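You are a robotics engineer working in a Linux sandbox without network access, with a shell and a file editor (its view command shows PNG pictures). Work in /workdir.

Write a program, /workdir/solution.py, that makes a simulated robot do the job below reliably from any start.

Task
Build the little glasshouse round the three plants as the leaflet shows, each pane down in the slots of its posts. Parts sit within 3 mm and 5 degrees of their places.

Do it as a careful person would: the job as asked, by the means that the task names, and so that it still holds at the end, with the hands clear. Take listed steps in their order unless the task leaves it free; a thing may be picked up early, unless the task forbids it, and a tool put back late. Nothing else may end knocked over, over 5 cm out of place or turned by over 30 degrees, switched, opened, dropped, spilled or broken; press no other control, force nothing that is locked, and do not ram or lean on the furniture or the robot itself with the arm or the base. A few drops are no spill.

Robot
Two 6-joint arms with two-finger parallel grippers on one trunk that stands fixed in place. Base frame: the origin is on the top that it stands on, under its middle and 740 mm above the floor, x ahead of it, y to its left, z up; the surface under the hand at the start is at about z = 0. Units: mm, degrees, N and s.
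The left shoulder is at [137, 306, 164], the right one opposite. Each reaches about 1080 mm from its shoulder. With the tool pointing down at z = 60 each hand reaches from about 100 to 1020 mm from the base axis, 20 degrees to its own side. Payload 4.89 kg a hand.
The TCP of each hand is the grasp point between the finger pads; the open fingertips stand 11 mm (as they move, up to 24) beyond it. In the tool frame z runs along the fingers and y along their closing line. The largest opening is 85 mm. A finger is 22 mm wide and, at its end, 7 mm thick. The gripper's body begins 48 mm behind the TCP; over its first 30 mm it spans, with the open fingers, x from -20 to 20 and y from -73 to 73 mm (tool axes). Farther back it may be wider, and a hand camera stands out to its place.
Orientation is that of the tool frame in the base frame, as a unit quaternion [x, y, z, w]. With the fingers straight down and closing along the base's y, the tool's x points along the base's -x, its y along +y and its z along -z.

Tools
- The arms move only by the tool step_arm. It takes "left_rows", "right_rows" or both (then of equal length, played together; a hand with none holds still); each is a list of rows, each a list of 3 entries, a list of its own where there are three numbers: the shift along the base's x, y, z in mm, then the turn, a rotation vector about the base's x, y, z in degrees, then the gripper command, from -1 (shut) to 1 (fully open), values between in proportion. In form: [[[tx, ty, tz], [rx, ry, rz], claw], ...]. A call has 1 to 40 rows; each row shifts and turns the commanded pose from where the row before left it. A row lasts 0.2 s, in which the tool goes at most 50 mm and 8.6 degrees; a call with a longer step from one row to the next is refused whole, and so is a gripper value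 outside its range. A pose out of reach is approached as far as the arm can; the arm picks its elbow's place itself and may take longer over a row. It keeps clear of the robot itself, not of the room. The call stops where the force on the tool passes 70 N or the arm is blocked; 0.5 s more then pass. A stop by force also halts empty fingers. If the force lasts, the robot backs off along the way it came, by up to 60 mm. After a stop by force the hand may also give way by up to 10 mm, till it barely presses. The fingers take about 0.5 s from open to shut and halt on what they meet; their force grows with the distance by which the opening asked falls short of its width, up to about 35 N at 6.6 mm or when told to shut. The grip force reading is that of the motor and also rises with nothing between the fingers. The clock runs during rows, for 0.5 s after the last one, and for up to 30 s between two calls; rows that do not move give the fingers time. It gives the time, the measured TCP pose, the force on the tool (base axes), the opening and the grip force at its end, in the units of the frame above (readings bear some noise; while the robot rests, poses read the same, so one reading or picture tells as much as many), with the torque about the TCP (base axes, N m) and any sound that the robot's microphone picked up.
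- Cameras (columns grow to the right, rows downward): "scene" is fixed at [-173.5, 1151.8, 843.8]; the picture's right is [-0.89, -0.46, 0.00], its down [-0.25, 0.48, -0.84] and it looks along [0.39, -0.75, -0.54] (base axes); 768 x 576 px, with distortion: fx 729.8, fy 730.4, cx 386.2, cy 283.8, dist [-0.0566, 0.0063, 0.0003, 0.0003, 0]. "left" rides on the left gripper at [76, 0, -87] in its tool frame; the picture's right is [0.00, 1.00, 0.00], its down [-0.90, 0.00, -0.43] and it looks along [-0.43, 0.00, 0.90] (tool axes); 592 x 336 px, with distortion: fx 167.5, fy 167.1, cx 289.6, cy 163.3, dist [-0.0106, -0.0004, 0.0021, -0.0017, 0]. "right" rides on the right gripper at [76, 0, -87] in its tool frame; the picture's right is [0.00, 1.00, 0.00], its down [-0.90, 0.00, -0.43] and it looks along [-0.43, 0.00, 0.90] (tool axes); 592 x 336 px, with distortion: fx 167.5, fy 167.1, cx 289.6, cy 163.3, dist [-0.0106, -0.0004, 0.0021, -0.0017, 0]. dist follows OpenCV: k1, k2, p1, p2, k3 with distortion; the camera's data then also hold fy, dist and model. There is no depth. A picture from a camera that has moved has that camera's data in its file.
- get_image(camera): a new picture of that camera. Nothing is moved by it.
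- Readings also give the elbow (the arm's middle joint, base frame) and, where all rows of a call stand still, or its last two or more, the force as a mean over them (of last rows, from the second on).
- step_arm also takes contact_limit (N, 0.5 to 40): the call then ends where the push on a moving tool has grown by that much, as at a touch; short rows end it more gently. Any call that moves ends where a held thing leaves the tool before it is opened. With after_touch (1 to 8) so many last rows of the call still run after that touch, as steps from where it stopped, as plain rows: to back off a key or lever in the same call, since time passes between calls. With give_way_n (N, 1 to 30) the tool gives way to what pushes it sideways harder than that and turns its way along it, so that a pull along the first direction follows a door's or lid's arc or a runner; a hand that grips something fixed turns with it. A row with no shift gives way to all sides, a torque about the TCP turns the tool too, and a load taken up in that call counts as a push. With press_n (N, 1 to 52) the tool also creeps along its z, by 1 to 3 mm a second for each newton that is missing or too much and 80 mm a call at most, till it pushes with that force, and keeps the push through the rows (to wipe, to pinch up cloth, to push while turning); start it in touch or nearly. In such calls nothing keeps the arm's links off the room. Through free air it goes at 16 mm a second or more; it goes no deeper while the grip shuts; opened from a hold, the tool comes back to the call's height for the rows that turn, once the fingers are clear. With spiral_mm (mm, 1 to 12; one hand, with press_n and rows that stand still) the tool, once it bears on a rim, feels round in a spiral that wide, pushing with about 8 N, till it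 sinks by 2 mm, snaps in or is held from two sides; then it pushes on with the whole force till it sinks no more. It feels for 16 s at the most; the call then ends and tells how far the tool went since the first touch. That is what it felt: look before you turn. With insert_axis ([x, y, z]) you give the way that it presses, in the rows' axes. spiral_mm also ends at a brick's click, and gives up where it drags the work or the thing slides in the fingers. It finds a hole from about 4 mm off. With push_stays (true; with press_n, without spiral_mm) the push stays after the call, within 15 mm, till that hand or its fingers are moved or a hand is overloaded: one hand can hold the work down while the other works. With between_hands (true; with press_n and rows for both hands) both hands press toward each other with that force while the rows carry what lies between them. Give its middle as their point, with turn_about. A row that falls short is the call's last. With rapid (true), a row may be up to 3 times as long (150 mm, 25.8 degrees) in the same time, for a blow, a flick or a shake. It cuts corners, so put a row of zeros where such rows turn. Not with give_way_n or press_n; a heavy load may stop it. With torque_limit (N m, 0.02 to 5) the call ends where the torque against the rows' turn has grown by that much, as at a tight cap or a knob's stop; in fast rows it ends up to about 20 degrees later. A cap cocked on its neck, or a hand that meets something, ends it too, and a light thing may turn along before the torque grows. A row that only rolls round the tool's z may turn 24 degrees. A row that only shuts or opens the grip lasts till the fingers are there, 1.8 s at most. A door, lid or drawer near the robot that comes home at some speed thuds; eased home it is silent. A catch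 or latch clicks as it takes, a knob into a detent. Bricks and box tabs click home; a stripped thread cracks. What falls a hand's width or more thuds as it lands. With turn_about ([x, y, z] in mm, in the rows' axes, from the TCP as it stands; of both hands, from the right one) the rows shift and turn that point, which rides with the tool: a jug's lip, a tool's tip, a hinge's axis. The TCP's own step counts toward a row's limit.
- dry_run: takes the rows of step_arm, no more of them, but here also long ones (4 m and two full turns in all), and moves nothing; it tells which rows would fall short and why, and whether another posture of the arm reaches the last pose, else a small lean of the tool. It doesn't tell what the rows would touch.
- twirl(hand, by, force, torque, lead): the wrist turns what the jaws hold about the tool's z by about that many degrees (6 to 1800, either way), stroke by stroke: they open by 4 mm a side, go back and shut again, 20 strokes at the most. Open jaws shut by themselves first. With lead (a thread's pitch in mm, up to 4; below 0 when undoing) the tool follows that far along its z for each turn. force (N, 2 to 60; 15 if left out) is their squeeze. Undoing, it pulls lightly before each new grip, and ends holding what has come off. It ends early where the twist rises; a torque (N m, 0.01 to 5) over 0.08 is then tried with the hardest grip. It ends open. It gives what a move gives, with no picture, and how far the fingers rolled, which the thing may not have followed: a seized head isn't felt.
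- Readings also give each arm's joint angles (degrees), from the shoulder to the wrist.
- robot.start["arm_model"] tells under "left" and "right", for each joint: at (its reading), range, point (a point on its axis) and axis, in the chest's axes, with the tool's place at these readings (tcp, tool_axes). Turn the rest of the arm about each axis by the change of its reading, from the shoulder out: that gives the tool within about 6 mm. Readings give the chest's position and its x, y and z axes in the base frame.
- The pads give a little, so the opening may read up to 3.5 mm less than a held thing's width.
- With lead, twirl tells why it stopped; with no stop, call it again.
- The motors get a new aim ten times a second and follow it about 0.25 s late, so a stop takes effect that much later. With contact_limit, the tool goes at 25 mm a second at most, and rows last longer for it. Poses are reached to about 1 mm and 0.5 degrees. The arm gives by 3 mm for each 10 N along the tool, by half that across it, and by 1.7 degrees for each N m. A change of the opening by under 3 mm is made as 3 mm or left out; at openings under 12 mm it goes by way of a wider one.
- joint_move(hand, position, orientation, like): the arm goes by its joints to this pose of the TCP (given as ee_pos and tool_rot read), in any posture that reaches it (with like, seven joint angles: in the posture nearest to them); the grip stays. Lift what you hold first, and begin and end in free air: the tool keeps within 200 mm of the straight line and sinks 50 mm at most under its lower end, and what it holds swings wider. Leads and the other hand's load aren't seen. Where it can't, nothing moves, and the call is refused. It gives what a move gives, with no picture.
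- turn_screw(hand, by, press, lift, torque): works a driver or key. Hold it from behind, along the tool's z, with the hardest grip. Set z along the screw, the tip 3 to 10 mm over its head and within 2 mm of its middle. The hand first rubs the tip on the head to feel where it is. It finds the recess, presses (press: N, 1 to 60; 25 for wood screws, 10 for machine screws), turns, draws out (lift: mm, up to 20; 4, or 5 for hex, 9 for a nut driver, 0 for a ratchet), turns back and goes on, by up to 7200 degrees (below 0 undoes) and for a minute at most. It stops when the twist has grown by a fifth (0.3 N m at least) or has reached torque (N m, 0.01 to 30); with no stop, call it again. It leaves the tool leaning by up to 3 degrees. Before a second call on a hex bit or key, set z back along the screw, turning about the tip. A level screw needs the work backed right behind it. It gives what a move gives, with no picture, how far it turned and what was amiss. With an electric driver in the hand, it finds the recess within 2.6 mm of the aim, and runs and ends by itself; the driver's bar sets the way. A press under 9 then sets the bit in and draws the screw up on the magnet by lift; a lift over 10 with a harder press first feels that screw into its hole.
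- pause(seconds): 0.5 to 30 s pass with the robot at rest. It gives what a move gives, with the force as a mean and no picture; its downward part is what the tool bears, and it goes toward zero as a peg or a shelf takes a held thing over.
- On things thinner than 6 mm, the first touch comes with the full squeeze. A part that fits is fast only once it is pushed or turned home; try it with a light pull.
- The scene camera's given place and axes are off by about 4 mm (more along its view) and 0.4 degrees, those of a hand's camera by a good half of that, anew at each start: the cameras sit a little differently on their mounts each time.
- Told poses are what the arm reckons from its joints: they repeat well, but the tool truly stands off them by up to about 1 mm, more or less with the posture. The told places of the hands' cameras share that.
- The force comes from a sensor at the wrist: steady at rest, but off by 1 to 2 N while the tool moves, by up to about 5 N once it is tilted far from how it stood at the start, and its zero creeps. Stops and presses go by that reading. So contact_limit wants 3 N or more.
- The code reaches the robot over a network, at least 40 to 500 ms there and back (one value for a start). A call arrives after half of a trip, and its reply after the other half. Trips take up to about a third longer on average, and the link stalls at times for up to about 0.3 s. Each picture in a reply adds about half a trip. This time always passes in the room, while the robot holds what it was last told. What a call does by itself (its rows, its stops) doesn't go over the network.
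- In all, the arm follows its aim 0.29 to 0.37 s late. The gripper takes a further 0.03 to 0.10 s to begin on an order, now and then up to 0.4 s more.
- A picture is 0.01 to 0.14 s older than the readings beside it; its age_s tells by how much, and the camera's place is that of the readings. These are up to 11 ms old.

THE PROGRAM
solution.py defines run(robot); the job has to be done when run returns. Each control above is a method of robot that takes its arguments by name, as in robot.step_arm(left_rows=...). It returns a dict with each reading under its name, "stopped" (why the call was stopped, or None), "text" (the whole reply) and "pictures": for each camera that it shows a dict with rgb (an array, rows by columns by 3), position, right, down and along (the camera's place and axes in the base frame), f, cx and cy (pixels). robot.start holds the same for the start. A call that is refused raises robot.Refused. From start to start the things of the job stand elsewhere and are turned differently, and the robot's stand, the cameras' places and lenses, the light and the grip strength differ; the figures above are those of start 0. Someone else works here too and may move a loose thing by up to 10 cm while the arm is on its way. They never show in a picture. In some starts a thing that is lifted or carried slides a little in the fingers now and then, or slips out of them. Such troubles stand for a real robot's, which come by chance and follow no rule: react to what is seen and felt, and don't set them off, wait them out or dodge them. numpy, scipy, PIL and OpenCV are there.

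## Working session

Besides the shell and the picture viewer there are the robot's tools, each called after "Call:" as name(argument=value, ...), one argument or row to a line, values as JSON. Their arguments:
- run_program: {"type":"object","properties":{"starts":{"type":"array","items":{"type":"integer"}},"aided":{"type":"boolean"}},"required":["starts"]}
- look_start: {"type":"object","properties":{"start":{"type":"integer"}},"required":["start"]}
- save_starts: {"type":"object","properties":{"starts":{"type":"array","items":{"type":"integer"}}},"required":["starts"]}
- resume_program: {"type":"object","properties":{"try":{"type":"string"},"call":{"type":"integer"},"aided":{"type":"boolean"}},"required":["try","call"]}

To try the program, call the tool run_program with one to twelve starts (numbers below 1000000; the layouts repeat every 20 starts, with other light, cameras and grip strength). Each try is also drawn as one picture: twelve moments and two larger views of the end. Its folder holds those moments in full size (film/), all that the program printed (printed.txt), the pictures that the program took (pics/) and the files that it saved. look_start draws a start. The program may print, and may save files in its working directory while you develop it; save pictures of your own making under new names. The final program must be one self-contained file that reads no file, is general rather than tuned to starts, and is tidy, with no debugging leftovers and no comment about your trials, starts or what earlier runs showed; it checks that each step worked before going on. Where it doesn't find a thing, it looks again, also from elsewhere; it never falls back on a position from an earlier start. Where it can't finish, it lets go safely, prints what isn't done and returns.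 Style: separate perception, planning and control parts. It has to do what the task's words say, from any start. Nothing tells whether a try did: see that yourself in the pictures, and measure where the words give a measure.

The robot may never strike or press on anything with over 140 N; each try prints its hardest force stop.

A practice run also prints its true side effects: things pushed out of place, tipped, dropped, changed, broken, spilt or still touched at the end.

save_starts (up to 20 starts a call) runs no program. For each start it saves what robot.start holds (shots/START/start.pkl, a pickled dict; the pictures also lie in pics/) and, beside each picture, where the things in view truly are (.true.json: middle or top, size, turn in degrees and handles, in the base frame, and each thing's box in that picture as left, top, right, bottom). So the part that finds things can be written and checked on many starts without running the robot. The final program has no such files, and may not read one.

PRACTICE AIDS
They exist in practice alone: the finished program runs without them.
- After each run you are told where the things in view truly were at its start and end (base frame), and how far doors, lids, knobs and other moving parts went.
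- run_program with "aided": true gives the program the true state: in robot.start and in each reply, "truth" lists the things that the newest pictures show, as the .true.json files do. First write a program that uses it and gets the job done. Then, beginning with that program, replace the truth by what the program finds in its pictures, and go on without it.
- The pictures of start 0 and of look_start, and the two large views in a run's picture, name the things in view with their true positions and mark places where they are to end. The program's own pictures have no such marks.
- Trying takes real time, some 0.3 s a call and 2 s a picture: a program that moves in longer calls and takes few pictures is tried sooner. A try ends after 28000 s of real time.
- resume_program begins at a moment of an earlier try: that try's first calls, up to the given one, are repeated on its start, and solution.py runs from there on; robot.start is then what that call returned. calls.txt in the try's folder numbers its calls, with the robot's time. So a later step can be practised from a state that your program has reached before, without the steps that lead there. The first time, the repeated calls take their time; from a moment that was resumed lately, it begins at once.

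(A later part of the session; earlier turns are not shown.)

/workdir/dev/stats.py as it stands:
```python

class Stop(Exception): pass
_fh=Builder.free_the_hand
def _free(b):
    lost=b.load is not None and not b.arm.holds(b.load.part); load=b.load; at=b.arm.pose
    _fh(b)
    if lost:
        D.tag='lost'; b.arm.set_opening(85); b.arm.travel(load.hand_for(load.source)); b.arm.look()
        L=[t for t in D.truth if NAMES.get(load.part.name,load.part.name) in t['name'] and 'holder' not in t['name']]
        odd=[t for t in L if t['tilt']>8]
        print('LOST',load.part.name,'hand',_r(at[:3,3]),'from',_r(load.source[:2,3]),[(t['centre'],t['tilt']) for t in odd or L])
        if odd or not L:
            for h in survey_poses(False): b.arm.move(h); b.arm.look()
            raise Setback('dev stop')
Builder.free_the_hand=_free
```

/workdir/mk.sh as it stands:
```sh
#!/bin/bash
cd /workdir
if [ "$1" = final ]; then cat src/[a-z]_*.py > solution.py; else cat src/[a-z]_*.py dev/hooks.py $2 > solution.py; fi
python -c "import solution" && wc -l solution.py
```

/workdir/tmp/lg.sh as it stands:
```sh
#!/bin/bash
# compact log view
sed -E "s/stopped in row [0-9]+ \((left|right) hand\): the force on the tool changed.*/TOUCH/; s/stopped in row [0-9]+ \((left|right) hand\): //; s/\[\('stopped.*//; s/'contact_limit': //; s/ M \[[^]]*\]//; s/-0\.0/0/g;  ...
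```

Call:
run_program(
  starts=[40,41,42,43,44,45,46,47,74,76,79,70],
)

```text
start 40: the program ran to its end; ended at 797 s after 463 calls; force stops 0; side effects: none; picture: runs/018_start40/film.png
truly, at the start (base frame, mm): slate plinth middle [213.0, 101.0, 12.0], turned -67.0 degrees; small maroon houseleek middle [422.0, 75.0, 31.0], turned -149.0 degrees; small spiky haworthia middle [516.0, 135.0, 33.0], turned -52.0 degrees; small red-tipped echeveria middle [492.0, 219.0, 29.0], turned -31.0 degrees; corner post middle [498.0, 451.0, 70.0], turned -89.0 degrees; corner post middle [498.0, 401.0, 70.0], turned -89.0 degrees; corner post middle [499.0, 351.0, 70.0], turned -89.0 degrees; corner post middle [499.0, 301.0, 70.0], turned -89.0 degrees; long pane middle [422.0, 369.0, 56.0], turned -93.0 degrees; long pane middle [383.0, 371.0, 56.0], turned -93.0 degrees; short pane middle [343.0, 373.0, 56.0], turned -93.0 degrees; short pane middle [303.0, 376.0, 56.0], turned -93.0 degrees; eaves frame middle [248.0, -245.0, 8.0], turned 46.0 degrees; gabled roof middle [496.0, -188.0, 39.0], turned -93.0 degrees; glasshouse leaflet middle [687.0, 1.0, 133.0], turned -90.0 degrees; corner post holder middle [499.0, 376.0, 11.0], turned -89.0 degrees
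truly, at the end (base frame, mm): slate plinth middle [213.0, 101.0, 12.0], turned -67.0 degrees; small maroon houseleek middle [192.0, 150.0, 37.0], turned 135.0 degrees; small spiky haworthia middle [212.0, 102.0, 39.0], turned -79.0 degrees; small red-tipped echeveria middle [233.0, 54.0, 35.0], turned 172.0 degrees; corner post middle [230.0, 201.0, 69.0], turned -67.0 degrees; corner post middle [296.0, 45.0, 69.0], turned -157.0 degrees; corner post middle [195.0, 2.0, 69.0], turned -157.0 degrees; corner post middle [129.0, 158.0, 69.0], turned -157.0 degrees; long pane middle [162.0, 80.0, 74.0], turned 113.0 degrees; long pane middle [264.0, 123.0, 74.0], turned 113.0 degrees; short pane middle [179.0, 179.0, 74.0], turned -157.0 degrees; short pane middle [245.0, 24.0, 74.0], turned -157.0 degrees; eaves frame middle [213.0, 102.0, 132.0], turned 113.0 degrees; gabled roof middle [214.0, 101.0, 172.0], turned -67.0 degrees; pane holder middle [365.0, 372.0, 11.0], turned -93.0 degrees
The glasshouse is built.

start 41: the program ran to its end; ended at 631 s after 377 calls; force stops 0; side effects: none; picture: runs/018_start41/film.png
truly, at the start (base frame, mm): slate plinth middle [296.0, -24.0, 12.0], turned -93.0 degrees; small maroon houseleek middle [129.0, -116.0, 31.0], turned -170.0 degrees; small spiky haworthia middle [463.0, -59.0, 33.0], turned -179.0 degrees; small red-tipped echeveria middle [580.0, 98.0, 29.0], turned -131.0 degrees; corner post middle [475.0, 235.0, 70.0], turned -90.0 degrees; corner post middle [475.0, 185.0, 70.0], turned -90.0 degrees; corner post middle [476.0, 135.0, 70.0], turned -90.0 degrees; corner post middle [476.0, 85.0, 70.0], turned -90.0 degrees; long pane middle [366.0, 245.0, 56.0], turned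 -74.0 degrees; long pane middle [328.0, 234.0, 56.0], turned -74.0 degrees; short pane middle [289.0, 223.0, 56.0], turned -74.0 degrees; short pane middle [251.0, 212.0, 56.0], turned -74.0 degrees; eaves frame middle [234.0, -320.0, 8.0], turned -111.0 degrees; gabled roof middle [442.0, -307.0, 39.0], turned -87.0 degrees; glasshouse leaflet middle [631.0, -184.0, 133.0], turned -90.0 degrees; corner post holder middle [475.0, 160.0, 11.0], turned -90.0 degrees
truly, at the end (base frame, mm): slate plinth middle [296.0, -24.0, 12.0], turned -93.0 degrees; small maroon houseleek middle [300.0, 27.0, 37.0], turned -63.0 degrees; small spiky haworthia middle [297.0, -25.0, 39.0], turned 98.0 degrees; small red-tipped echeveria middle [294.0, -76.0, 35.0], turned -134.0 degrees; corner post middle [346.0, -112.0, 69.0], turned -3.0 degrees; corner post middle [237.0, -106.0, 69.0], turned -3.0 degrees; corner post middle [419.0, 134.0, 25.0], turned -89.0 degrees; corner post middle [246.0, 63.0, 69.0], turned -3.0 degrees; long pane middle [366.0, 245.0, 56.0], turned -74.0 degrees; long pane middle [328.0, 234.0, 56.0], turned -74.0 degrees; short pane middle [289.0, 223.0, 56.0], turned -74.0 degrees; short pane middle [251.0, 212.0, 56.0], turned -74.0 degrees; eaves frame middle [234.0, -320.0, 8.0], turned -111.0 degrees; gabled roof middle [442.0, -307.0, 39.0], turned -87.0 degrees; glasshouse leaflet middle [631.0, -184.0, 133.0], turned -90.0 degrees; corner post holder middle [474.0, 160.0, 11.0], turned -89.0 degrees
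Setback: a part has slipped out of the fingers.
Setback: the corner post is not where it was.
Setback: no corner post is in sight.
Setback: no corner post is in sight.
Setback: no corner post is in sight.
Setback: no corner post is in sight.
Setback: no corner post is in sight.
Setback: no corner post is in sight.
Setback: no corner post is in sight.
Setback: no corner post is in sight.
Setback: no corner post is in sight.
Setback: no corner post is in sight.
Setback: no corner post is in sight.
Stopped, because there were too many setbacks.
Not done: corner post, long pane, long pane, short pane, short pane, eaves frame, roof.

start 42: the program ran to its end; ended at 679 s after 448 calls; force stops 0; side effects: none; picture: runs/018_start42/film.png
truly, at the start (base frame, mm): slate plinth middle [347.0, 50.0, 12.0], turned -90.0 degrees; small maroon houseleek middle [197.0, 92.0, 31.0], turned 143.0 degrees; small spiky haworthia middle [470.0, -18.0, 33.0], turned 131.0 degrees; small red-tipped echeveria middle [530.0, 419.0, 29.0], turned -133.0 degrees; corner post middle [477.0, 342.0, 70.0], turned -95.0 degrees; corner post middle [473.0, 292.0, 70.0], turned -95.0 degrees; corner post middle [469.0, 242.0, 70.0], turned -95.0 degrees; corner post middle [465.0, 192.0, 70.0], turned -95.0 degrees; long pane middle [362.0, 275.0, 56.0], turned -122.0 degrees; long pane middle [328.0, 296.0, 56.0], turned -122.0 degrees; short pane middle [294.0, 317.0, 56.0], turned -122.0 degrees; short pane middle [261.0, 338.0, 56.0], turned -122.0 degrees; eaves frame middle [173.0, -186.0, 8.0], turned 147.0 degrees; gabled roof middle [476.0, -309.0, 39.0], turned -83.0 degrees; glasshouse leaflet middle [664.0, 61.0, 133.0], turned -91.0 degrees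; pane holder middle [310.0, 307.0, 11.0], turned -122.0 degrees
truly, at the end (base frame, mm): slate plinth middle [347.0, 50.0, 12.0], turned -90.0 degrees; small maroon houseleek middle [347.0, 102.0, 37.0], turned -117.0 degrees; small spiky haworthia middle [347.0, 50.0, 39.0], turned 41.0 degrees; small red-tipped echeveria middle [347.0, -2.0, 35.0], turned -102.0 degrees; corner post middle [402.0, 135.0, 69.0], turned -90.0 degrees; corner post middle [292.0, -35.0, 69.0], turned -180.0 degrees; corner post middle [402.0, -35.0, 69.0], turned -1.0 degrees; corner post middle [292.0, 135.0, 69.0], turned 0.0 degrees; long pane middle [292.0, 50.0, 74.0], turned 90.0 degrees; long pane middle [402.0, 50.0, 74.0], turned 90.0 degrees; short pane middle [346.0, 135.0, 74.0], turned -180.0 degrees; short pane middle [346.0, -35.0, 74.0], turned -180.0 degrees; eaves frame middle [347.0, 50.0, 132.0], turned 90.0 degrees; gabled roof middle [347.0, 50.0, 172.0], turned -90.0 degrees; glasshouse leaflet middle [664.0, 61.0, 133.0], turned -91.0 degrees; corner post holder middle [471.0, 267.0, 11.0], turned -94.0 degrees
The glasshouse is built.

start 43: the program ran to its end; ended at 665 s after 439 calls; force stops 0; side effects: none; picture: runs/018_start43/film.png
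truly, at the start (base frame, mm): slate plinth middle [351.0, 5.0, 12.0], turned -94.0 degrees; small maroon houseleek middle [507.0, 30.0, 31.0], turned -84.0 degrees; small spiky haworthia middle [620.0, 227.0, 33.0], turned -61.0 degrees; small red-tipped echeveria middle [527.0, -55.0, 29.0], turned -1.0 degrees; corner post middle [437.0, 377.0, 70.0], turned -80.0 degrees; corner post middle [445.0, 327.0, 70.0], turned -80.0 degrees; corner post middle [454.0, 278.0, 70.0], turned -80.0 degrees; corner post middle [462.0, 229.0, 70.0], turned -80.0 degrees; long pane middle [338.0, 216.0, 56.0], turned -118.0 degrees; long pane middle [303.0, 235.0, 56.0], turned -118.0 degrees; short pane middle [268.0, 254.0, 56.0], turned -118.0 degrees; short pane middle [232.0, 273.0, 56.0], turned -118.0 degrees; eaves frame middle [257.0, -241.0, 8.0], turned 170.0 degrees; gabled roof middle [496.0, -254.0, 39.0], turned -91.0 degrees; glasshouse leaflet middle [686.0, -80.0, 133.0], turned -90.0 degrees; corner post holder middle [449.0, 303.0, 11.0], turned -80.0 degrees
truly, at the end (base frame, mm): slate plinth middle [351.0, 5.0, 12.0], turned -94.0 degrees; small maroon houseleek middle [355.0, 56.0, 37.0], turned 92.0 degrees; small spiky haworthia middle [352.0, 4.0, 39.0], turned -100.0 degrees; small red-tipped echeveria middle [347.0, -47.0, 35.0], turned -96.0 degrees; corner post middle [400.0, -84.0, 69.0], turned 175.0 degrees; corner post middle [412.0, 85.0, 69.0], turned -94.0 degrees; corner post middle [290.0, -77.0, 69.0], turned -4.0 degrees; corner post middle [302.0, 93.0, 69.0], turned -4.0 degrees; long pane middle [297.0, 7.0, 74.0], turned 86.0 degrees; long pane middle [406.0, 0.0, 74.0], turned 86.0 degrees; short pane middle [346.0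, -81.0, 74.0], turned 176.0 degrees; short pane middle [356.0, 89.0, 74.0], turned 176.0 degrees; eaves frame middle [351.0, 4.0, 132.0], turned 86.0 degrees; gabled roof middle [351.0, 3.0, 172.0], turned -94.0 degrees; glasshouse leaflet middle [686.0, -80.0, 133.0], turned -90.0 degrees; pane holder middle [297.0, 238.0, 11.0], turned -119.0 degrees
The glasshouse is built.

start 44: the program ran to its end; ended at 745 s after 440 calls; force stops 0; side effects: none; picture: runs/018_start44/film.png
truly, at the start (base frame, mm): slate plinth middle [274.0, -60.0, 12.0], turned -124.0 degrees; small maroon houseleek middle [454.0, -130.0, 31.0], turned 105.0 degrees; small spiky haworthia middle [489.0, -6.0, 33.0], turned -77.0 degrees; small red-tipped echeveria middle [469.0, 95.0, 29.0], turned 71.0 degrees; corner post middle [505.0, 353.0, 70.0], turned -91.0 degrees; corner post middle [505.0, 303.0, 70.0], turned -91.0 degrees; corner post middle [504.0, 253.0, 70.0], turned -91.0 degrees; corner post middle [504.0, 203.0, 70.0], turned -91.0 degrees; long pane middle [349.0, 287.0, 56.0], turned -65.0 degrees; long pane middle [313.0, 270.0, 56.0], turned -65.0 degrees; short pane middle [276.0, 253.0, 56.0], turned -65.0 degrees; short pane middle [240.0, 236.0, 56.0], turned -65.0 degrees; eaves frame middle [260.0, -330.0, 8.0], turned 138.0 degrees; gabled roof middle [498.0, -292.0, 39.0], turned -86.0 degrees; glasshouse leaflet middle [683.0, -173.0, 133.0], turned -90.0 degrees; corner post holder middle [505.0, 278.0, 11.0], turned -91.0 degrees
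truly, at the end (base frame, mm): slate plinth middle [274.0, -60.0, 12.0], turned -124.0 degrees; small maroon houseleek middle [304.0, -17.0, 37.0], turned 61.0 degrees; small spiky haworthia middle [274.0, -59.0, 39.0], turned -132.0 degrees; small red-tipped echeveria middle [246.0, -102.0, 35.0], turned -93.0 degrees; corner post middle [367.0, -20.0, 69.0], turned -124.0 degrees; corner post middle [272.0, -161.0, 69.0], turned 146.0 degrees; corner post middle [181.0, -100.0, 69.0], turned -34.0 degrees; corner post middle [276.0, 41.0, 69.0], turned -34.0 degrees; long pane middle [320.0, -90.0, 74.0], turned -124.0 degrees; long pane middle [228.0, -29.0, 74.0], turned -124.0 degrees; short pane middle [322.0, 10.0, 74.0], turned -34.0 degrees; short pane middle [226.0, -130.0, 74.0], turned -34.0 degrees; eaves frame middle [275.0, -60.0, 132.0], turned 56.0 degrees; gabled roof middle [274.0, -60.0, 172.0], turned -124.0 degrees
The glasshouse is built.

start 45: the program ran to its end; ended at 693 s after 424 calls; force stops 0; side effects: none; picture: runs/018_start45/film.png
truly, at the start (base frame, mm): slate plinth middle [235.0, 95.0, 12.0], turned 42.0 degrees; small maroon houseleek middle [501.0, 99.0, 31.0], turned -2.0 degrees; small spiky haworthia middle [461.0, 204.0, 33.0], turned -82.0 degrees; small red-tipped echeveria middle [610.0, 271.0, 29.0], turned 8.0 degrees; corner post middle [497.0, 425.0, 70.0], turned -90.0 degrees; corner post middle [497.0, 375.0, 70.0], turned -90.0 degrees; corner post middle [497.0, 325.0, 70.0], turned -90.0 degrees; corner post middle [497.0, 275.0, 70.0], turned -90.0 degrees; long pane middle [442.0, 352.0, 56.0], turned -90.0 degrees; long pane middle [402.0, 352.0, 56.0], turned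 -90.0 degrees; short pane middle [362.0, 352.0, 56.0], turned -90.0 degrees; short pane middle [322.0, 352.0, 56.0], turned -90.0 degrees; eaves frame middle [184.0, -183.0, 8.0], turned 155.0 degrees; gabled roof middle [502.0, -157.0, 39.0], turned -91.0 degrees; glasshouse leaflet middle [685.0, 19.0, 133.0], turned -90.0 degrees; pane holder middle [380.0, 352.0, 11.0], turned -90.0 degrees
truly, at the end (base frame, mm): slate plinth middle [235.0, 95.0, 12.0], turned 42.0 degrees; small maroon houseleek middle [196.0, 61.0, 37.0], turned -49.0 degrees; small spiky haworthia middle [236.0, 95.0, 39.0], turned -129.0 degrees; small red-tipped echeveria middle [273.0, 130.0, 35.0], turned 111.0 degrees; corner post middle [135.0, 79.0, 69.0], turned -138.0 degrees; corner post middle [261.0, 193.0, 69.0], turned 132.0 degrees; corner post middle [335.0, 112.0, 69.0], turned 132.0 degrees; corner post middle [209.0, -3.0, 69.0], turned -48.0 degrees; long pane middle [198.0, 135.0, 74.0], turned -138.0 degrees; long pane middle [271.0, 54.0, 74.0], turned -138.0 degrees; short pane middle [298.0, 153.0, 74.0], turned 133.0 degrees; short pane middle [172.0, 38.0, 74.0], turned 132.0 degrees; eaves frame middle [235.0, 95.0, 132.0], turned -138.0 degrees; gabled roof middle [235.0, 96.0, 172.0], turned 42.0 degrees; pane holder middle [383.0, 352.0, 11.0], turned -90.0 degrees; corner post holder middle [497.0, 350.0, 11.0], turned -90.0 degrees
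The glasshouse is built.

start 46: the program ran to its end; ended at 800 s after 479 calls; force stops 0; side effects: none; picture: runs/018_start46/film.png
truly, at the start (base frame, mm): slate plinth middle [369.0, 21.0, 12.0], turned -97.0 degrees; small maroon houseleek middle [523.0, -96.0, 31.0], turned -1.0 degrees; small spiky haworthia middle [181.0, -24.0, 33.0], turned -64.0 degrees; small red-tipped echeveria middle [529.0, 62.0, 29.0], turned -14.0 degrees; corner post middle [550.0, 337.0, 70.0], turned -89.0 degrees; corner post middle [550.0, 287.0, 70.0], turned -89.0 degrees; corner post middle [551.0, 237.0, 70.0], turned -89.0 degrees; corner post middle [552.0, 187.0, 70.0], turned -89.0 degrees; long pane middle [386.0, 276.0, 56.0], turned -77.0 degrees; long pane middle [347.0, 267.0, 56.0], turned -77.0 degrees; short pane middle [308.0, 258.0, 56.0], turned -77.0 degrees; short pane middle [269.0, 248.0, 56.0], turned -77.0 degrees; eaves frame middle [291.0, -263.0, 8.0], turned -162.0 degrees; gabled roof middle [498.0, -271.0, 39.0], turned -91.0 degrees; glasshouse leaflet middle [686.0, -80.0, 133.0], turned -90.0 degrees; corner post holder middle [551.0, 262.0, 11.0], turned -89.0 degrees
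truly, at the end (base frame, mm): slate plinth middle [369.0, 21.0, 12.0], turned -97.0 degrees; small maroon houseleek middle [376.0, 72.0, 37.0], turned 42.0 degrees; small spiky haworthia middle [369.0, 22.0, 39.0], turned -122.0 degrees; small red-tipped echeveria middle [362.0, -30.0, 35.0], turned -111.0 degrees; corner post middle [434.0, 99.0, 69.0], turned -97.0 degrees; corner post middle [304.0, -56.0, 69.0], turned 173.0 degrees; corner post middle [413.0, -70.0, 69.0], turned -7.0 degrees; corner post middle [325.0, 112.0, 69.0], turned -7.0 degrees; long pane middle [315.0, 28.0, 74.0], turned -97.0 degrees; long pane middle [424.0, 14.0, 74.0], turned -97.0 degrees; short pane middle [380.0, 106.0, 74.0], turned -7.0 degrees; short pane middle [358.0, -63.0, 74.0], turned -7.0 degrees; eaves frame middle [370.0, 22.0, 132.0], turned 83.0 degrees; gabled roof middle [369.0, 22.0, 172.0], turned -97.0 degrees; glasshouse leaflet middle [686.0, -80.0, 133.0], turned -90.0 degrees; pane holder middle [349.0, 268.0, 11.0], turned -77.0 degrees
Setback: the short pane has been moved.
Setback: the eaves frame has swung round in the fingers.
The glasshouse is built.

start 47: the program ran to its end; ended at 700 s after 442 calls; force stops 0; side effects: none; picture: runs/018_start47/film.png
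truly, at the start (base frame, mm): slate plinth middle [239.0, 46.0, 12.0], turned 6.0 degrees; small maroon houseleek middle [557.0, 189.0, 31.0], turned 130.0 degrees; small spiky haworthia middle [511.0, 356.0, 33.0], turned 109.0 degrees; small red-tipped echeveria middle [445.0, 3.0, 29.0], turned -23.0 degrees; corner post middle [481.0, 273.0, 70.0], turned -92.0 degrees; corner post middle [479.0, 223.0, 70.0], turned -92.0 degrees; corner post middle [477.0, 173.0, 70.0], turned -92.0 degrees; corner post middle [475.0, 123.0, 70.0], turned -92.0 degrees; long pane middle [409.0, 260.0, 56.0], turned -94.0 degrees; long pane middle [370.0, 263.0, 56.0], turned -94.0 degrees; short pane middle [330.0, 266.0, 56.0], turned -94.0 degrees; short pane middle [290.0, 269.0, 56.0], turned -94.0 degrees; eaves frame middle [171.0, -222.0, 8.0], turned 173.0 degrees; gabled roof middle [486.0, -165.0, 39.0], turned -105.0 degrees; potted ball-shaped echeveria middle [717.0, 425.0, 42.0], turned -88.0 degrees; potted yellow-green haworthia middle [732.0, 330.0, 39.0], turned -81.0 degrees
truly, at the end (base frame, mm): slate plinth middle [239.0, 46.0, 12.0], turned 6.0 degrees; small maroon houseleek middle [186.0, 40.0, 37.0], turned -53.0 degrees; small spiky haworthia middle [239.0, 46.0, 39.0], turned -155.0 degrees; small red-tipped echeveria middle [290.0, 53.0, 35.0], turned -126.0 degrees; corner post middle [317.0, 110.0, 69.0], turned -174.0 degrees; corner post middle [160.0, -18.0, 69.0], turned -83.0 degrees; corner post middle [329.0, 1.0, 69.0], turned -84.0 degrees; corner post middle [148.0, 91.0, 69.0], turned -174.0 degrees; long pane middle [244.0, -9.0, 74.0], turned 6.0 degrees; long pane middle [233.0, 101.0, 74.0], turned 6.0 degrees; short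 pane middle [154.0, 37.0, 74.0], turned 97.0 degrees; short pane middle [324.0, 55.0, 74.0], turned 96.0 degrees; eaves frame middle [238.0, 45.0, 132.0], turned -174.0 degrees; gabled roof middle [238.0, 46.0, 172.0], turned 6.0 degrees; pane holder middle [350.0, 265.0, 11.0], turned -94.0 degrees; corner post holder middle [478.0, 200.0, 11.0], turned -92.0 degrees
The glasshouse is built.

start 74: the program ran to its end; ended at 749 s after 452 calls; force stops 0; side effects: none; picture: runs/018_start74/film.png
truly, at the start (base frame, mm): slate plinth middle [320.0, 113.0, 12.0], turned 85.0 degrees; small maroon houseleek middle [533.0, 15.0, 31.0], turned -3.0 degrees; small spiky haworthia middle [486.0, 195.0, 33.0], turned -118.0 degrees; small red-tipped echeveria middle [497.0, 111.0, 29.0], turned 68.0 degrees; corner post middle [519.0, 472.0, 70.0], turned -103.0 degrees; corner post middle [508.0, 423.0, 70.0], turned -103.0 degrees; corner post middle [497.0, 375.0, 70.0], turned -103.0 degrees; corner post middle [485.0, 326.0, 70.0], turned -103.0 degrees; long pane middle [339.0, 408.0, 56.0], turned -63.0 degrees; long pane middle [303.0, 389.0, 56.0], turned -63.0 degrees; short pane middle [268.0, 371.0, 56.0], turned -63.0 degrees; short pane middle [232.0, 353.0, 56.0], turned -63.0 degrees; eaves frame middle [245.0, -172.0, 8.0], turned -154.0 degrees; gabled roof middle [459.0, -139.0, 39.0], turned -92.0 degrees; glasshouse leaflet middle [686.0, 20.0, 133.0], turned -90.0 degrees; corner post holder middle [502.0, 399.0, 11.0], turned -103.0 degrees
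truly, at the end (base frame, mm): slate plinth middle [320.0, 113.0, 12.0], turned 85.0 degrees; small maroon houseleek middle [316.0, 62.0, 37.0], turned -97.0 degrees; small spiky haworthia middle [320.0, 112.0, 39.0], turned 57.0 degrees; small red-tipped echeveria middle [324.0, 165.0, 35.0], turned -7.0 degrees; corner post middle [271.0, 202.0, 69.0], turned 176.0 degrees; corner post middle [258.0, 33.0, 69.0], turned -94.0 degrees; corner post middle [368.0, 24.0, 69.0], turned 175.0 degrees; corner post middle [381.0, 194.0, 69.0], turned 175.0 degrees; long pane middle [375.0, 109.0, 74.0], turned -94.0 degrees; long pane middle [265.0, 118.0, 74.0], turned -94.0 degrees; short pane middle [313.0, 28.0, 74.0], turned -5.0 degrees; short pane middle [326.0, 199.0, 74.0], turned -5.0 degrees; eaves frame middle [320.0, 113.0, 132.0], turned 86.0 degrees; gabled roof middle [320.0, 114.0, 172.0], turned -94.0 degrees; pane holder middle [287.0, 381.0, 11.0], turned -63.0 degrees; glasshouse leaflet middle [686.0, 20.0, 133.0], turned -90.0 degrees
The glasshouse is built.

start 76: the program ran to its end; ended at 723 s after 430 calls; force stops 0; side effects: none; picture: runs/018_start76/film.png
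truly, at the start (base frame, mm): slate plinth middle [193.0, 52.0, 12.0], turned 80.0 degrees; small maroon houseleek middle [406.0, 153.0, 31.0], turned -65.0 degrees; small spiky haworthia middle [399.0, 28.0, 33.0], turned -163.0 degrees; small red-tipped echeveria middle [576.0, 271.0, 29.0], turned -52.0 degrees; corner post middle [385.0, 377.0, 70.0], turned -87.0 degrees; corner post middle [388.0, 327.0, 70.0], turned -87.0 degrees; corner post middle [391.0, 277.0, 70.0], turned -87.0 degrees; corner post middle [393.0, 227.0, 70.0], turned -87.0 degrees; long pane middle [319.0, 315.0, 56.0], turned -93.0 degrees; long pane middle [279.0, 317.0, 56.0], turned -93.0 degrees; short pane middle [239.0, 318.0, 56.0], turned -93.0 degrees; short pane middle [199.0, 320.0, 56.0], turned -93.0 degrees; eaves frame middle [195.0, -234.0, 8.0], turned 60.0 degrees; gabled roof middle [447.0, -186.0, 39.0], turned -94.0 degrees; glasshouse leaflet middle [636.0, -30.0, 133.0], turned -90.0 degrees; potted ball-shaped echeveria middle [667.0, 475.0, 42.0], turned -88.0 degrees
truly, at the end (base frame, mm): slate plinth middle [193.0, 52.0, 12.0], turned 80.0 degrees; small maroon houseleek middle [184.0, 2.0, 37.0], turned 105.0 degrees; small spiky haworthia middle [194.0, 52.0, 39.0], turned 136.0 degrees; small red-tipped echeveria middle [203.0, 104.0, 35.0], turned -82.0 degrees; corner post middle [124.0, -22.0, 69.0], turned -100.0 degrees; corner post middle [154.0, 146.0, 69.0], turned 170.0 degrees; corner post middle [232.0, -42.0, 69.0], turned -10.0 degrees; corner post middle [263.0, 125.0, 69.0], turned -100.0 degrees; long pane middle [139.0, 62.0, 74.0], turned 80.0 degrees; long pane middle [247.0, 42.0, 74.0], turned 80.0 degrees; short pane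 middle [247.0, 318.0, 55.0], turned -93.0 degrees; short pane middle [207.0, 320.0, 55.0], turned -93.0 degrees; eaves frame middle [195.0, -234.0, 8.0], turned 60.0 degrees; gabled roof middle [447.0, -186.0, 39.0], turned -94.0 degrees; pane holder middle [263.0, 317.0, 11.0], turned -93.0 degrees; corner post holder middle [389.0, 303.0, 11.0], turned -87.0 degrees
Setback: neither arm reaches the short pane.
Setback: neither arm reaches the short pane.
Setback: neither arm reaches the short pane.
Setback: neither arm reaches the short pane.
Setback: neither arm reaches the short pane.
Setback: neither arm reaches the short pane.
Setback: neither arm reaches the short pane.
Setback: neither arm reaches the short pane.
Setback: neither arm reaches the short pane.
Setback: neither arm reaches the short pane.
Setback: neither arm reaches the short pane.
Setback: neither arm reaches the short pane.
Stopped, because there were too many setbacks.
Not done: short pane, short pane, eaves frame, roof.

start 79: the program ran to its end; ended at 832 s after 559 calls; force stops 0; side effects: none; picture: runs/018_start79/film.png
truly, at the start (base frame, mm): slate plinth middle [320.0, -44.0, 12.0], turned -92.0 degrees; small maroon houseleek middle [499.0, -104.0, 31.0], turned 141.0 degrees; small spiky haworthia middle [152.0, 208.0, 33.0], turned -130.0 degrees; small red-tipped echeveria middle [454.0, 15.0, 29.0], turned 169.0 degrees; corner post middle [555.0, 286.0, 70.0], turned -84.0 degrees; corner post middle [560.0, 236.0, 70.0], turned -84.0 degrees; corner post middle [566.0, 187.0, 70.0], turned -84.0 degrees; corner post middle [572.0, 137.0, 70.0], turned -84.0 degrees; long pane middle [428.0, 181.0, 56.0], turned -94.0 degrees; long pane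 middle [388.0, 184.0, 56.0], turned -94.0 degrees; short pane middle [348.0, 187.0, 56.0], turned -94.0 degrees; short pane middle [308.0, 190.0, 56.0], turned -94.0 degrees; eaves frame middle [234.0, -337.0, 8.0], turned 126.0 degrees; gabled roof middle [480.0, -310.0, 39.0], turned -94.0 degrees; potted yellow-green haworthia middle [732.0, 280.0, 39.0], turned -81.0 degrees; potted ball-shaped echeveria middle [717.0, 375.0, 42.0], turned -88.0 degrees
truly, at the end (base frame, mm): slate plinth middle [320.0, -44.0, 12.0], turned -92.0 degrees; small maroon houseleek middle [322.0, 7.0, 37.0], turned -39.0 degrees; small spiky haworthia middle [321.0, -44.0, 39.0], turned -112.0 degrees; small red-tipped echeveria middle [320.0, -97.0, 35.0], turned -123.0 degrees; corner post middle [263.0, -128.0, 69.0], turned -1.0 degrees; corner post middle [373.0, -131.0, 69.0], turned -2.0 degrees; corner post middle [268.0, 42.0, 69.0], turned 179.0 degrees; corner post middle [377.0, 39.0, 69.0], turned -2.0 degrees; long pane middle [266.0, -43.0, 74.0], turned -91.0 degrees; long pane middle [375.0, -46.0, 74.0], turned -91.0 degrees; short pane middle [318.0, -129.0, 74.0], turned -1.0 degrees; short pane middle [322.0, 42.0, 74.0], turned -2.0 degrees; eaves frame middle [320.0, -44.0, 132.0], turned 88.0 degrees; gabled roof middle [320.0, -44.0, 172.0], turned -92.0 degrees; pane holder middle [381.0, 185.0, 11.0], turned -94.0 degrees; glasshouse leaflet middle [686.0, -130.0, 133.0], turned -90.0 degrees
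Setback: the fingers met something on their way to the eaves frame.
Setback: the eaves frame has been moved.
Setback: the eaves frame has swung round in the fingers.
Setback: the eaves frame has swung round in the fingers.
The glasshouse is built.

start 70: the program ran to its end; ended at 832 s after 458 calls; force stops 0; side effects: none; picture: runs/018_start70/film.png
truly, at the start (base frame, mm): slate plinth middle [231.0, 15.0, 12.0], turned -172.0 degrees; small maroon houseleek middle [489.0, -89.0, 31.0], turned -58.0 degrees; small spiky haworthia middle [393.0, 139.0, 33.0], turned 12.0 degrees; small red-tipped echeveria middle [391.0, -47.0, 29.0], turned -173.0 degrees; corner post middle [549.0, 343.0, 70.0], turned -97.0 degrees; corner post middle [543.0, 293.0, 70.0], turned -97.0 degrees; corner post middle [537.0, 243.0, 70.0], turned -97.0 degrees; corner post middle [531.0, 194.0, 70.0], turned -97.0 degrees; long pane middle [402.0, 281.0, 56.0], turned -97.0 degrees; long pane middle [363.0, 286.0, 56.0], turned -97.0 degrees; short pane middle [323.0, 291.0, 56.0], turned -97.0 degrees; short pane middle [283.0, 296.0, 56.0], turned -97.0 degrees; eaves frame middle [221.0, -213.0, 8.0], turned 104.0 degrees; gabled roof middle [491.0, -254.0, 39.0], turned -92.0 degrees; glasshouse leaflet middle [682.0, -84.0, 133.0], turned -89.0 degrees; potted ball-shaped echeveria middle [717.0, 425.0, 42.0], turned -88.0 degrees
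truly, at the end (base frame, mm): slate plinth middle [231.0, 15.0, 12.0], turned -172.0 degrees; small maroon houseleek middle [282.0, 21.0, 37.0], turned -40.0 degrees; small spiky haworthia middle [230.0, 14.0, 39.0], turned -70.0 degrees; small red-tipped echeveria middle [179.0, 7.0, 35.0], turned -156.0 degrees; corner post middle [323.0, -28.0, 69.0], turned -171.0 degrees; corner post middle [139.0, 57.0, 69.0], turned 97.0 degrees; corner post middle [307.0, 81.0, 69.0], turned -82.0 degrees; corner post middle [154.0, -52.0, 69.0], turned -172.0 degrees; long pane middle [223.0, 69.0, 74.0], turned -172.0 degrees; long pane middle [238.0, -40.0, 74.0], turned -172.0 degrees; short pane middle [314.0, 26.0, 74.0], turned 98.0 degrees; short pane middle [146.0, 2.0, 74.0], turned 98.0 degrees; eaves frame middle [230.0, 14.0, 132.0], turned -172.0 degrees; gabled roof middle [231.0, 14.0, 172.0], turned 8.0 degrees; pane holder middle [343.0, 288.0, 11.0], turned -97.0 degrees
Setback: the white pot has been moved.
The glasshouse is built.
```

```bash
cd /workdir; cp solution.py tmp/solution_v1.py; ./mk.sh dev dev/stats.py
```

```text
1386 solution.py
```

Call:
run_program(
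  starts=[76,79,41],
  aided=true,
)

```text
start 76: the program ran to its end; ended at 102 s after 61 calls; force stops 0; side effects: none; picture: runs/019_start76/film.png
truly, at the start (base frame, mm): slate plinth middle [193.0, 52.0, 12.0], turned 80.0 degrees; small maroon houseleek middle [406.0, 153.0, 31.0], turned -65.0 degrees; small spiky haworthia middle [399.0, 28.0, 33.0], turned -163.0 degrees; small red-tipped echeveria middle [576.0, 271.0, 29.0], turned -52.0 degrees; corner post middle [385.0, 377.0, 70.0], turned -87.0 degrees; corner post middle [388.0, 327.0, 70.0], turned -87.0 degrees; corner post middle [391.0, 277.0, 70.0], turned -87.0 degrees; corner post middle [393.0, 227.0, 70.0], turned -87.0 degrees; long pane middle [319.0, 315.0, 56.0], turned -93.0 degrees; long pane middle [279.0, 317.0, 56.0], turned -93.0 degrees; short pane middle [239.0, 318.0, 56.0], turned -93.0 degrees; short pane middle [199.0, 320.0, 56.0], turned -93.0 degrees; eaves frame middle [195.0, -234.0, 8.0], turned 60.0 degrees; gabled roof middle [447.0, -186.0, 39.0], turned -94.0 degrees; glasshouse leaflet middle [636.0, -30.0, 133.0], turned -90.0 degrees; potted ball-shaped echeveria middle [667.0, 475.0, 42.0], turned -88.0 degrees
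truly, at the end (base frame, mm): slate plinth middle [193.0, 52.0, 12.0], turned 80.0 degrees; small maroon houseleek middle [419.0, 147.0, 21.0], turned -70.0 degrees; small spiky haworthia middle [399.0, 28.0, 33.0], turned -163.0 degrees; small red-tipped echeveria middle [576.0, 271.0, 29.0], turned -52.0 degrees; corner post middle [385.0, 377.0, 70.0], turned -87.0 degrees; corner post middle [388.0, 327.0, 70.0], turned -87.0 degrees; corner post middle [391.0, 277.0, 70.0], turned -87.0 degrees; corner post middle [393.0, 227.0, 70.0], turned -87.0 degrees; long pane middle [319.0, 315.0, 56.0], turned -93.0 degrees; long pane middle [279.0, 317.0, 56.0], turned -93.0 degrees; short pane middle [239.0, 318.0, 56.0], turned -93.0 degrees; short pane middle [199.0, 320.0, 56.0], turned -93.0 degrees; eaves frame middle [195.0, -234.0, 8.0], turned 60.0 degrees; gabled roof middle [447.0, -186.0, 39.0], turned -94.0 degrees; glasshouse leaflet middle [636.0, -30.0, 133.0], turned -90.0 degrees; corner post holder middle [389.0, 302.0, 11.0], turned -87.0 degrees
Setback: a part has slipped out of the fingers.
LOST white pot hand [379.6, 122.5, 117.4] from [405.5, 153.8] [([419.0, 147.0, 21.0], 82)]
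Stopped, because dev stop.
Not done: white pot, yellow pot, blue pot, corner post, corner post, corner post, corner post, long pane, long pane, short pane, short pane, eaves frame, roof.

start 79: the program ran to its end; ended at 719 s after 482 calls; force stops 0; side effects: none; picture: runs/019_start79/film.png
truly, at the start (base frame, mm): slate plinth middle [320.0, -44.0, 12.0], turned -92.0 degrees; small maroon houseleek middle [499.0, -104.0, 31.0], turned 141.0 degrees; small spiky haworthia middle [152.0, 208.0, 33.0], turned -130.0 degrees; small red-tipped echeveria middle [454.0, 15.0, 29.0], turned 169.0 degrees; corner post middle [555.0, 286.0, 70.0], turned -84.0 degrees; corner post middle [560.0, 236.0, 70.0], turned -84.0 degrees; corner post middle [566.0, 187.0, 70.0], turned -84.0 degrees; corner post middle [572.0, 137.0, 70.0], turned -84.0 degrees; long pane middle [428.0, 181.0, 56.0], turned -94.0 degrees; long pane middle [388.0, 184.0, 56.0], turned -94.0 degrees; short pane middle [348.0, 187.0, 56.0], turned -94.0 degrees; short pane middle [308.0, 190.0, 56.0], turned -94.0 degrees; eaves frame middle [234.0, -337.0, 8.0], turned 126.0 degrees; gabled roof middle [480.0, -310.0, 39.0], turned -94.0 degrees; potted yellow-green haworthia middle [732.0, 280.0, 39.0], turned -81.0 degrees; potted ball-shaped echeveria middle [717.0, 375.0, 42.0], turned -88.0 degrees
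truly, at the end (base frame, mm): slate plinth middle [320.0, -44.0, 12.0], turned -92.0 degrees; small maroon houseleek middle [322.0, 8.0, 37.0], turned -40.0 degrees; small spiky haworthia middle [321.0, -45.0, 39.0], turned -110.0 degrees; small red-tipped echeveria middle [320.0, -97.0, 35.0], turned -122.0 degrees; corner post middle [263.0, -128.0, 69.0], turned -2.0 degrees; corner post middle [373.0, -131.0, 69.0], turned -1.0 degrees; corner post middle [268.0, 42.0, 69.0], turned 177.0 degrees; corner post middle [378.0, 39.0, 69.0], turned -2.0 degrees; long pane middle [265.0, -43.0, 74.0], turned -92.0 degrees; long pane middle [375.0, -46.0, 74.0], turned -92.0 degrees; short pane middle [317.0, -130.0, 74.0], turned -2.0 degrees; short pane middle [323.0, 40.0, 74.0], turned -1.0 degrees; eaves frame middle [320.0, -44.0, 132.0], turned 88.0 degrees; gabled roof middle [321.0, -45.0, 172.0], turned -92.0 degrees; pane holder middle [382.0, 184.0, 11.0], turned -94.0 degrees; glasshouse leaflet middle [686.0, -130.0, 133.0], turned -90.0 degrees
Setback: the fingers met something on their way to the eaves frame.
Setback: the eaves frame has been moved.
The glasshouse is built.

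start 41: the program ran to its end; ended at 858 s after 553 calls; force stops 0; side effects: none; picture: runs/019_start41/film.png
truly, at the start (base frame, mm): slate plinth middle [296.0, -24.0, 12.0], turned -93.0 degrees; small maroon houseleek middle [129.0, -116.0, 31.0], turned -170.0 degrees; small spiky haworthia middle [463.0, -59.0, 33.0], turned -179.0 degrees; small red-tipped echeveria middle [580.0, 98.0, 29.0], turned -131.0 degrees; corner post middle [475.0, 235.0, 70.0], turned -90.0 degrees; corner post middle [475.0, 185.0, 70.0], turned -90.0 degrees; corner post middle [476.0, 135.0, 70.0], turned -90.0 degrees; corner post middle [476.0, 85.0, 70.0], turned -90.0 degrees; long pane middle [366.0, 245.0, 56.0], turned -74.0 degrees; long pane middle [328.0, 234.0, 56.0], turned -74.0 degrees; short pane middle [289.0, 223.0, 56.0], turned -74.0 degrees; short pane middle [251.0, 212.0, 56.0], turned -74.0 degrees; eaves frame middle [234.0, -320.0, 8.0], turned -111.0 degrees; gabled roof middle [442.0, -307.0, 39.0], turned -87.0 degrees; glasshouse leaflet middle [631.0, -184.0, 133.0], turned -90.0 degrees; corner post holder middle [475.0, 160.0, 11.0], turned -90.0 degrees
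truly, at the end (base frame, mm): slate plinth middle [297.0, -24.0, 12.0], turned -93.0 degrees; small maroon houseleek middle [300.0, 28.0, 37.0], turned -62.0 degrees; small spiky haworthia middle [297.0, -24.0, 39.0], turned 98.0 degrees; small red-tipped echeveria middle [293.0, -76.0, 35.0], turned -129.0 degrees; corner post middle [247.0, 63.0, 69.0], turned -3.0 degrees; corner post middle [356.0, 57.0, 69.0], turned -93.0 degrees; corner post middle [346.0, -113.0, 69.0], turned -3.0 degrees; corner post middle [236.0, -106.0, 69.0], turned -3.0 degrees; long pane middle [351.0, -28.0, 74.0], turned -93.0 degrees; long pane middle [242.0, -22.0, 74.0], turned -93.0 degrees; short pane middle [291.0, -109.0, 74.0], turned -3.0 degrees; short pane middle [302.0, 60.0, 74.0], turned -3.0 degrees; eaves frame middle [297.0, -25.0, 132.0], turned -93.0 degrees; gabled roof middle [296.0, -25.0, 172.0], turned -94.0 degrees; corner post holder middle [475.0, 160.0, 11.0], turned -90.0 degrees; glasshouse leaflet middle [631.0, -184.0, 133.0], turned -90.0 degrees
Setback: a part has slipped out of the fingers.
LOST corner post hand [474.7, 186.3, 243.9] from [474.9, 186.5] [([475.0, 235.0, 70.0], 0), ([475.0, 185.0, 70.0], 0), ([475.0, 135.0, 70.0], 0), ([476.0, 85.0, 70.0], 0)]
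Setback: a part has slipped out of the fingers.
LOST long pane hand [367.8, 246.5, 219.7] from [368.3, 246.3] [([370.0, 245.0, 55.0], 5), ([330.0, 235.0, 56.0], 3)]
Setback: the eaves frame has swung round in the fingers.
Setback: the eaves frame has swung round in the fingers.
The glasshouse is built.
```

```bash
cd /workdir; tmp/lg.sh 019_start41 | grep -A40 -m1 "STEP 11" | grep -v "sight\|plinth" | head -32; tmp/lg.sh 019_start79 | grep -A30 -m1 "STEP 11" | head -16; tmp/lg.sh 019_start41 | grep -B3 -A12 "slipped" | grep -v "sight\|plinth" | head -50
```

```text
STEP 11 eaves frame left t 652.1
  fit grip agree 0.85 [0.1 -0.1 0 0 0 -0.2]
  fit held agree 0.79 [-4.6 0.5 0.2 0.9 32.6 0.2]
  SETBACK the eaves frame has swung round in the fingers
  AIM eaves frame err [1.5 -1.4 -21.6] 0.4 tilt 12 in_hand [0.1 54.9 -25.5 0 0 -0.2]
    call l t 695.1 {8.0} [184.6 -299.5 40.5] F [2.6 -2.3 -2.3] gap 12.5 TOUCH
    call l t 698.4 {5} [184.3 -299.0 48.9] F [3.7 -2.1 -4.0] gap 12.5 TOUCH
STEP 11 eaves frame left t 701.6
  fit grip agree 0.58 [0.6 0.3 0 0 0 0.2]
  fit held agree 0.51 [-8.0 0.3 -0.9 0.6 39.7 -0.3]
  SETBACK the eaves frame has swung round in the fingers
  AIM eaves frame err [2.5 -2.9 -37.0] -0.4 tilt 20 in_hand [0.6 55.3 -25.5 0 0 0.2]
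    call l t 751.7 {8.0} [182.4 -299.3 53.3] F [4.5 -1.6 -3.1] gap 12.0 TOUCH
    call l t 754.4 {5} [182.0 -299.0 53.3] F [4.5 -1.8 -2.3] gap 12.5 TOUCH
STEP 11 eaves frame left t 757.5
  fit grip agree 0.62 [0.2 0.3 0 0 0 0.1]
  fit held agree 0.78 [-2.4 -0.1 0.6 0.4 19.6 -0.2]
  fit held agree 0.85 [-2.7 0 0.2 0 20.1 -0.1]
  AIM eaves frame err [-0.1 -0.9 0.9] 0.1 tilt 0 in_hand [0.1 55.2 -25.4 0.4 -0.4 0]
    call l t 807.4 {8.0} [242.2 -21.5 148.7] F [0.3 0.3 -0.5] gap 12.0 TOUCH
  fit done agree 0.81 [0.5 0.3 -0.7 0 -0.1 -0.1]
  DONE eaves frame true [1.0 0.1 0] 0.0 tilt 0
STEP 12 roof left t 813.6
  fit grip agree 0.90 [-0.4 -0.2 0 0 0 0]
  fit held agree 0.86 [-0.3 0.2 -0.3 0 0.4 0]
  fit held agree 0.85 [-0.2 0.1 0.1 0 0 0.1]
  AIM roof err [0.9 -0.6 0.5] -0.8 tilt 0 in_hand [-0.9 0 -84.2 0 0.5 0.1]
    call l t 852.1 {8.0} [296.7 -23.8 217.1] F [0.6 -0.6 -1.1] gap 14.1 TOUCH
  fit done agree 0.60 [-1.6 -0.4 1.4 0.2 0.9 0]
  DONE roof true [1.1 -0.9 0] -1.0 tilt 0
END t 857.9 cpu 53 pictures 92 elbow -447.9
STEP 11 eaves frame left t 611.6
    dry 14 [('left hand would fall short' 'row 6 7 8 (row 6: the arm would meet the other arm; short by 16.0 mm and 0.0 degrees; another posture of th
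  sight moved 1.4 err [0.6 0.4 0.2]
  sight moved 0.6 err [1.0 0.1 0.3]
    call l t 627.7 {6} [279.3 -304.4 38.5] F [-1.2 1.2 2.7] gap 35.9 TOUCH
  SETBACK the fingers met something on their way to the eaves frame
STEP 11 eaves frame left t 627.7
    dry 12 [('left hand would fall short' 'row 5 6 (row 5: the arm would meet the other arm; short by 87.0 mm and 0.0 degrees; another posture of the 
  sight moved 84.8 err [-0.5 0.3 0.3]
  SETBACK the eaves frame has been moved
STEP 11 eaves frame left t 631.4
  sight moved 0.8 err [-1.2 0.2 0.2]
  sight moved 1.0 err [-0.3 -0.2 0.3]
  fit grip agree 0.87 [0.6 0 0 0 0 0]
  fit held agree 0.82 [-3.0 0.3 -0.7 0.4 20.3 -0.1]
  fit held agree 0.85 [-3.1 0.1 0 0.1 20 -0.1]
    call l t 222.8 {} [474.7 186.3 243.9] F [0.5 0.4 -0.2] gap 0.0 the held thing left the tool; the commanded pose is now the  
  SETBACK a part has slipped out of the fingers
STEP 3 corner post left t 228.6
  fit held agree 0.67 [0 0.3 -1.1 0 0 0]
  fit held agree 0.88 [0.7 0 0 0 0 0]
  AIM corner post err [0.9 0 -0.8] -0.2 tilt 0 in_hand [0.7 0.3 -102.1 0 0 0]
    call l t 262.3 {8.0} [245.9 64.0 108.8] F [0.5 0.7 0] gap 20.0 TOUCH
  fit done agree 1.00 [-0.3 0 -0.8 0 0 0]
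  DONE corner post true [0.7 1.5 0] 0.0 tilt 0
STEP 4 corner post left t 269.1
--
  fit grip agree 1.00 [0.3 0.3 0 0 0 0.1]
    call l t 435.3 {} [367.8 246.5 219.7] F [0 0 -0.6] gap 0.0 the held thing left the tool; the commanded pose is now the  
  SETBACK a part has slipped out of the fingers
STEP 7 long pane left t 440.7
  fit grip agree 1.00 [-0.7 0.2 0 0 0 -0.1]
  fit held agree 1.00 [0 -0.2 0 0 0 -0.1]
  AIM long pane err [0.4 0.5 -6.5] 0.1 tilt 0 in_hand [-0.7 0 -90 0 0 -0.2]
    call l t 478.9 {5} [241.6 -21.0 165.1] F [0.5 0.3 -0.9] gap 4.0  
    call l t 484.9 {5} [241.8 -21.5 119.9] F [0 1.5 0.5] gap 4.0 TOUCH
    call l t 486.6 {'press_n': 10} [241.5 -21.4 119.8] F [-0.4 -0.3 9.0] gap 4.0  
    call l t 487.7 {5} [241.7 -21.5 119.9] F [0.3 -0.1 0] gap 4.0 TOUCH
```

```bash
cd /workdir; cat tmp/mont.py; ls runs/019_start76/ runs/018_start41/pics | head -80; ls runs/018_start76/pics | tail -5
```

```text
import sys,pickle,cv2,numpy as np
out=sys.argv[1]; cols=int(sys.argv[2]); sc=float(sys.argv[3])
T=[]
for f in sys.argv[4:]:
    im=pickle.load(open(f,'rb'))['rgb'] if f.endswith('pkl') else cv2.imread(f)[...,::-1]
    im=cv2.resize(np.ascontiguousarray(im),(int(592*sc),int(336*sc)),interpolation=cv2.INTER_CUBIC)
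    cv2.putText(im,f.split('/')[-1][:-4],(5,16),0,0.5,(255,0,0),1)
    T.append(im)
while len(T)%cols: T.append(T[0]*0)
M=np.vstack([np.hstack(T[i:i+cols]) for i in range(0,len(T),cols)])
cv2.imwrite(out,M[...,::-1])
runs/018_start41/pics:
000_left.json
000_left.png
000_right.json
000_right.png
000_scene.json
000_scene.png
007_left.json
007_left.png
009_left.json
009_left.png
012_left.json
012_left.png
014_left.json
014_left.png
017_left.json
017_left.png
019_left.json
019_left.png
023_left.json
023_left.png
027_left.json
027_left.png
031_left.json
031_left.png
035_left.json
035_left.png
040_left.json
040_left.png
043_left.json
043_left.png
057_left.json
057_left.png
063_left.json
063_left.png
074_left.json
074_left.png
078_left.json
078_left.png
081_left.json
081_left.png
094_left.json
094_left.png
100_left.json
100_left.png
113_left.json
113_left.png
117_left.json
117_left.png
120_left.json
120_left.png
132_left.json
132_left.png
138_left.json
138_left.png
151_left.json
151_left.png
155_left.json
155_left.png
158_left.json
158_left.png
174_left.json
174_left.png
187_left.json
187_left.png
190_left.json
190_left.png
194_left.json
194_left.png
207_left.json
207_left.png
220_left.json
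220_left.png
223_left.json
223_left.png
226_left.json
226_left.png
241_left.json
241_left.png
245_left.json
455_left.png
468_right.json
468_right.png
473_left.json
473_left.png
```

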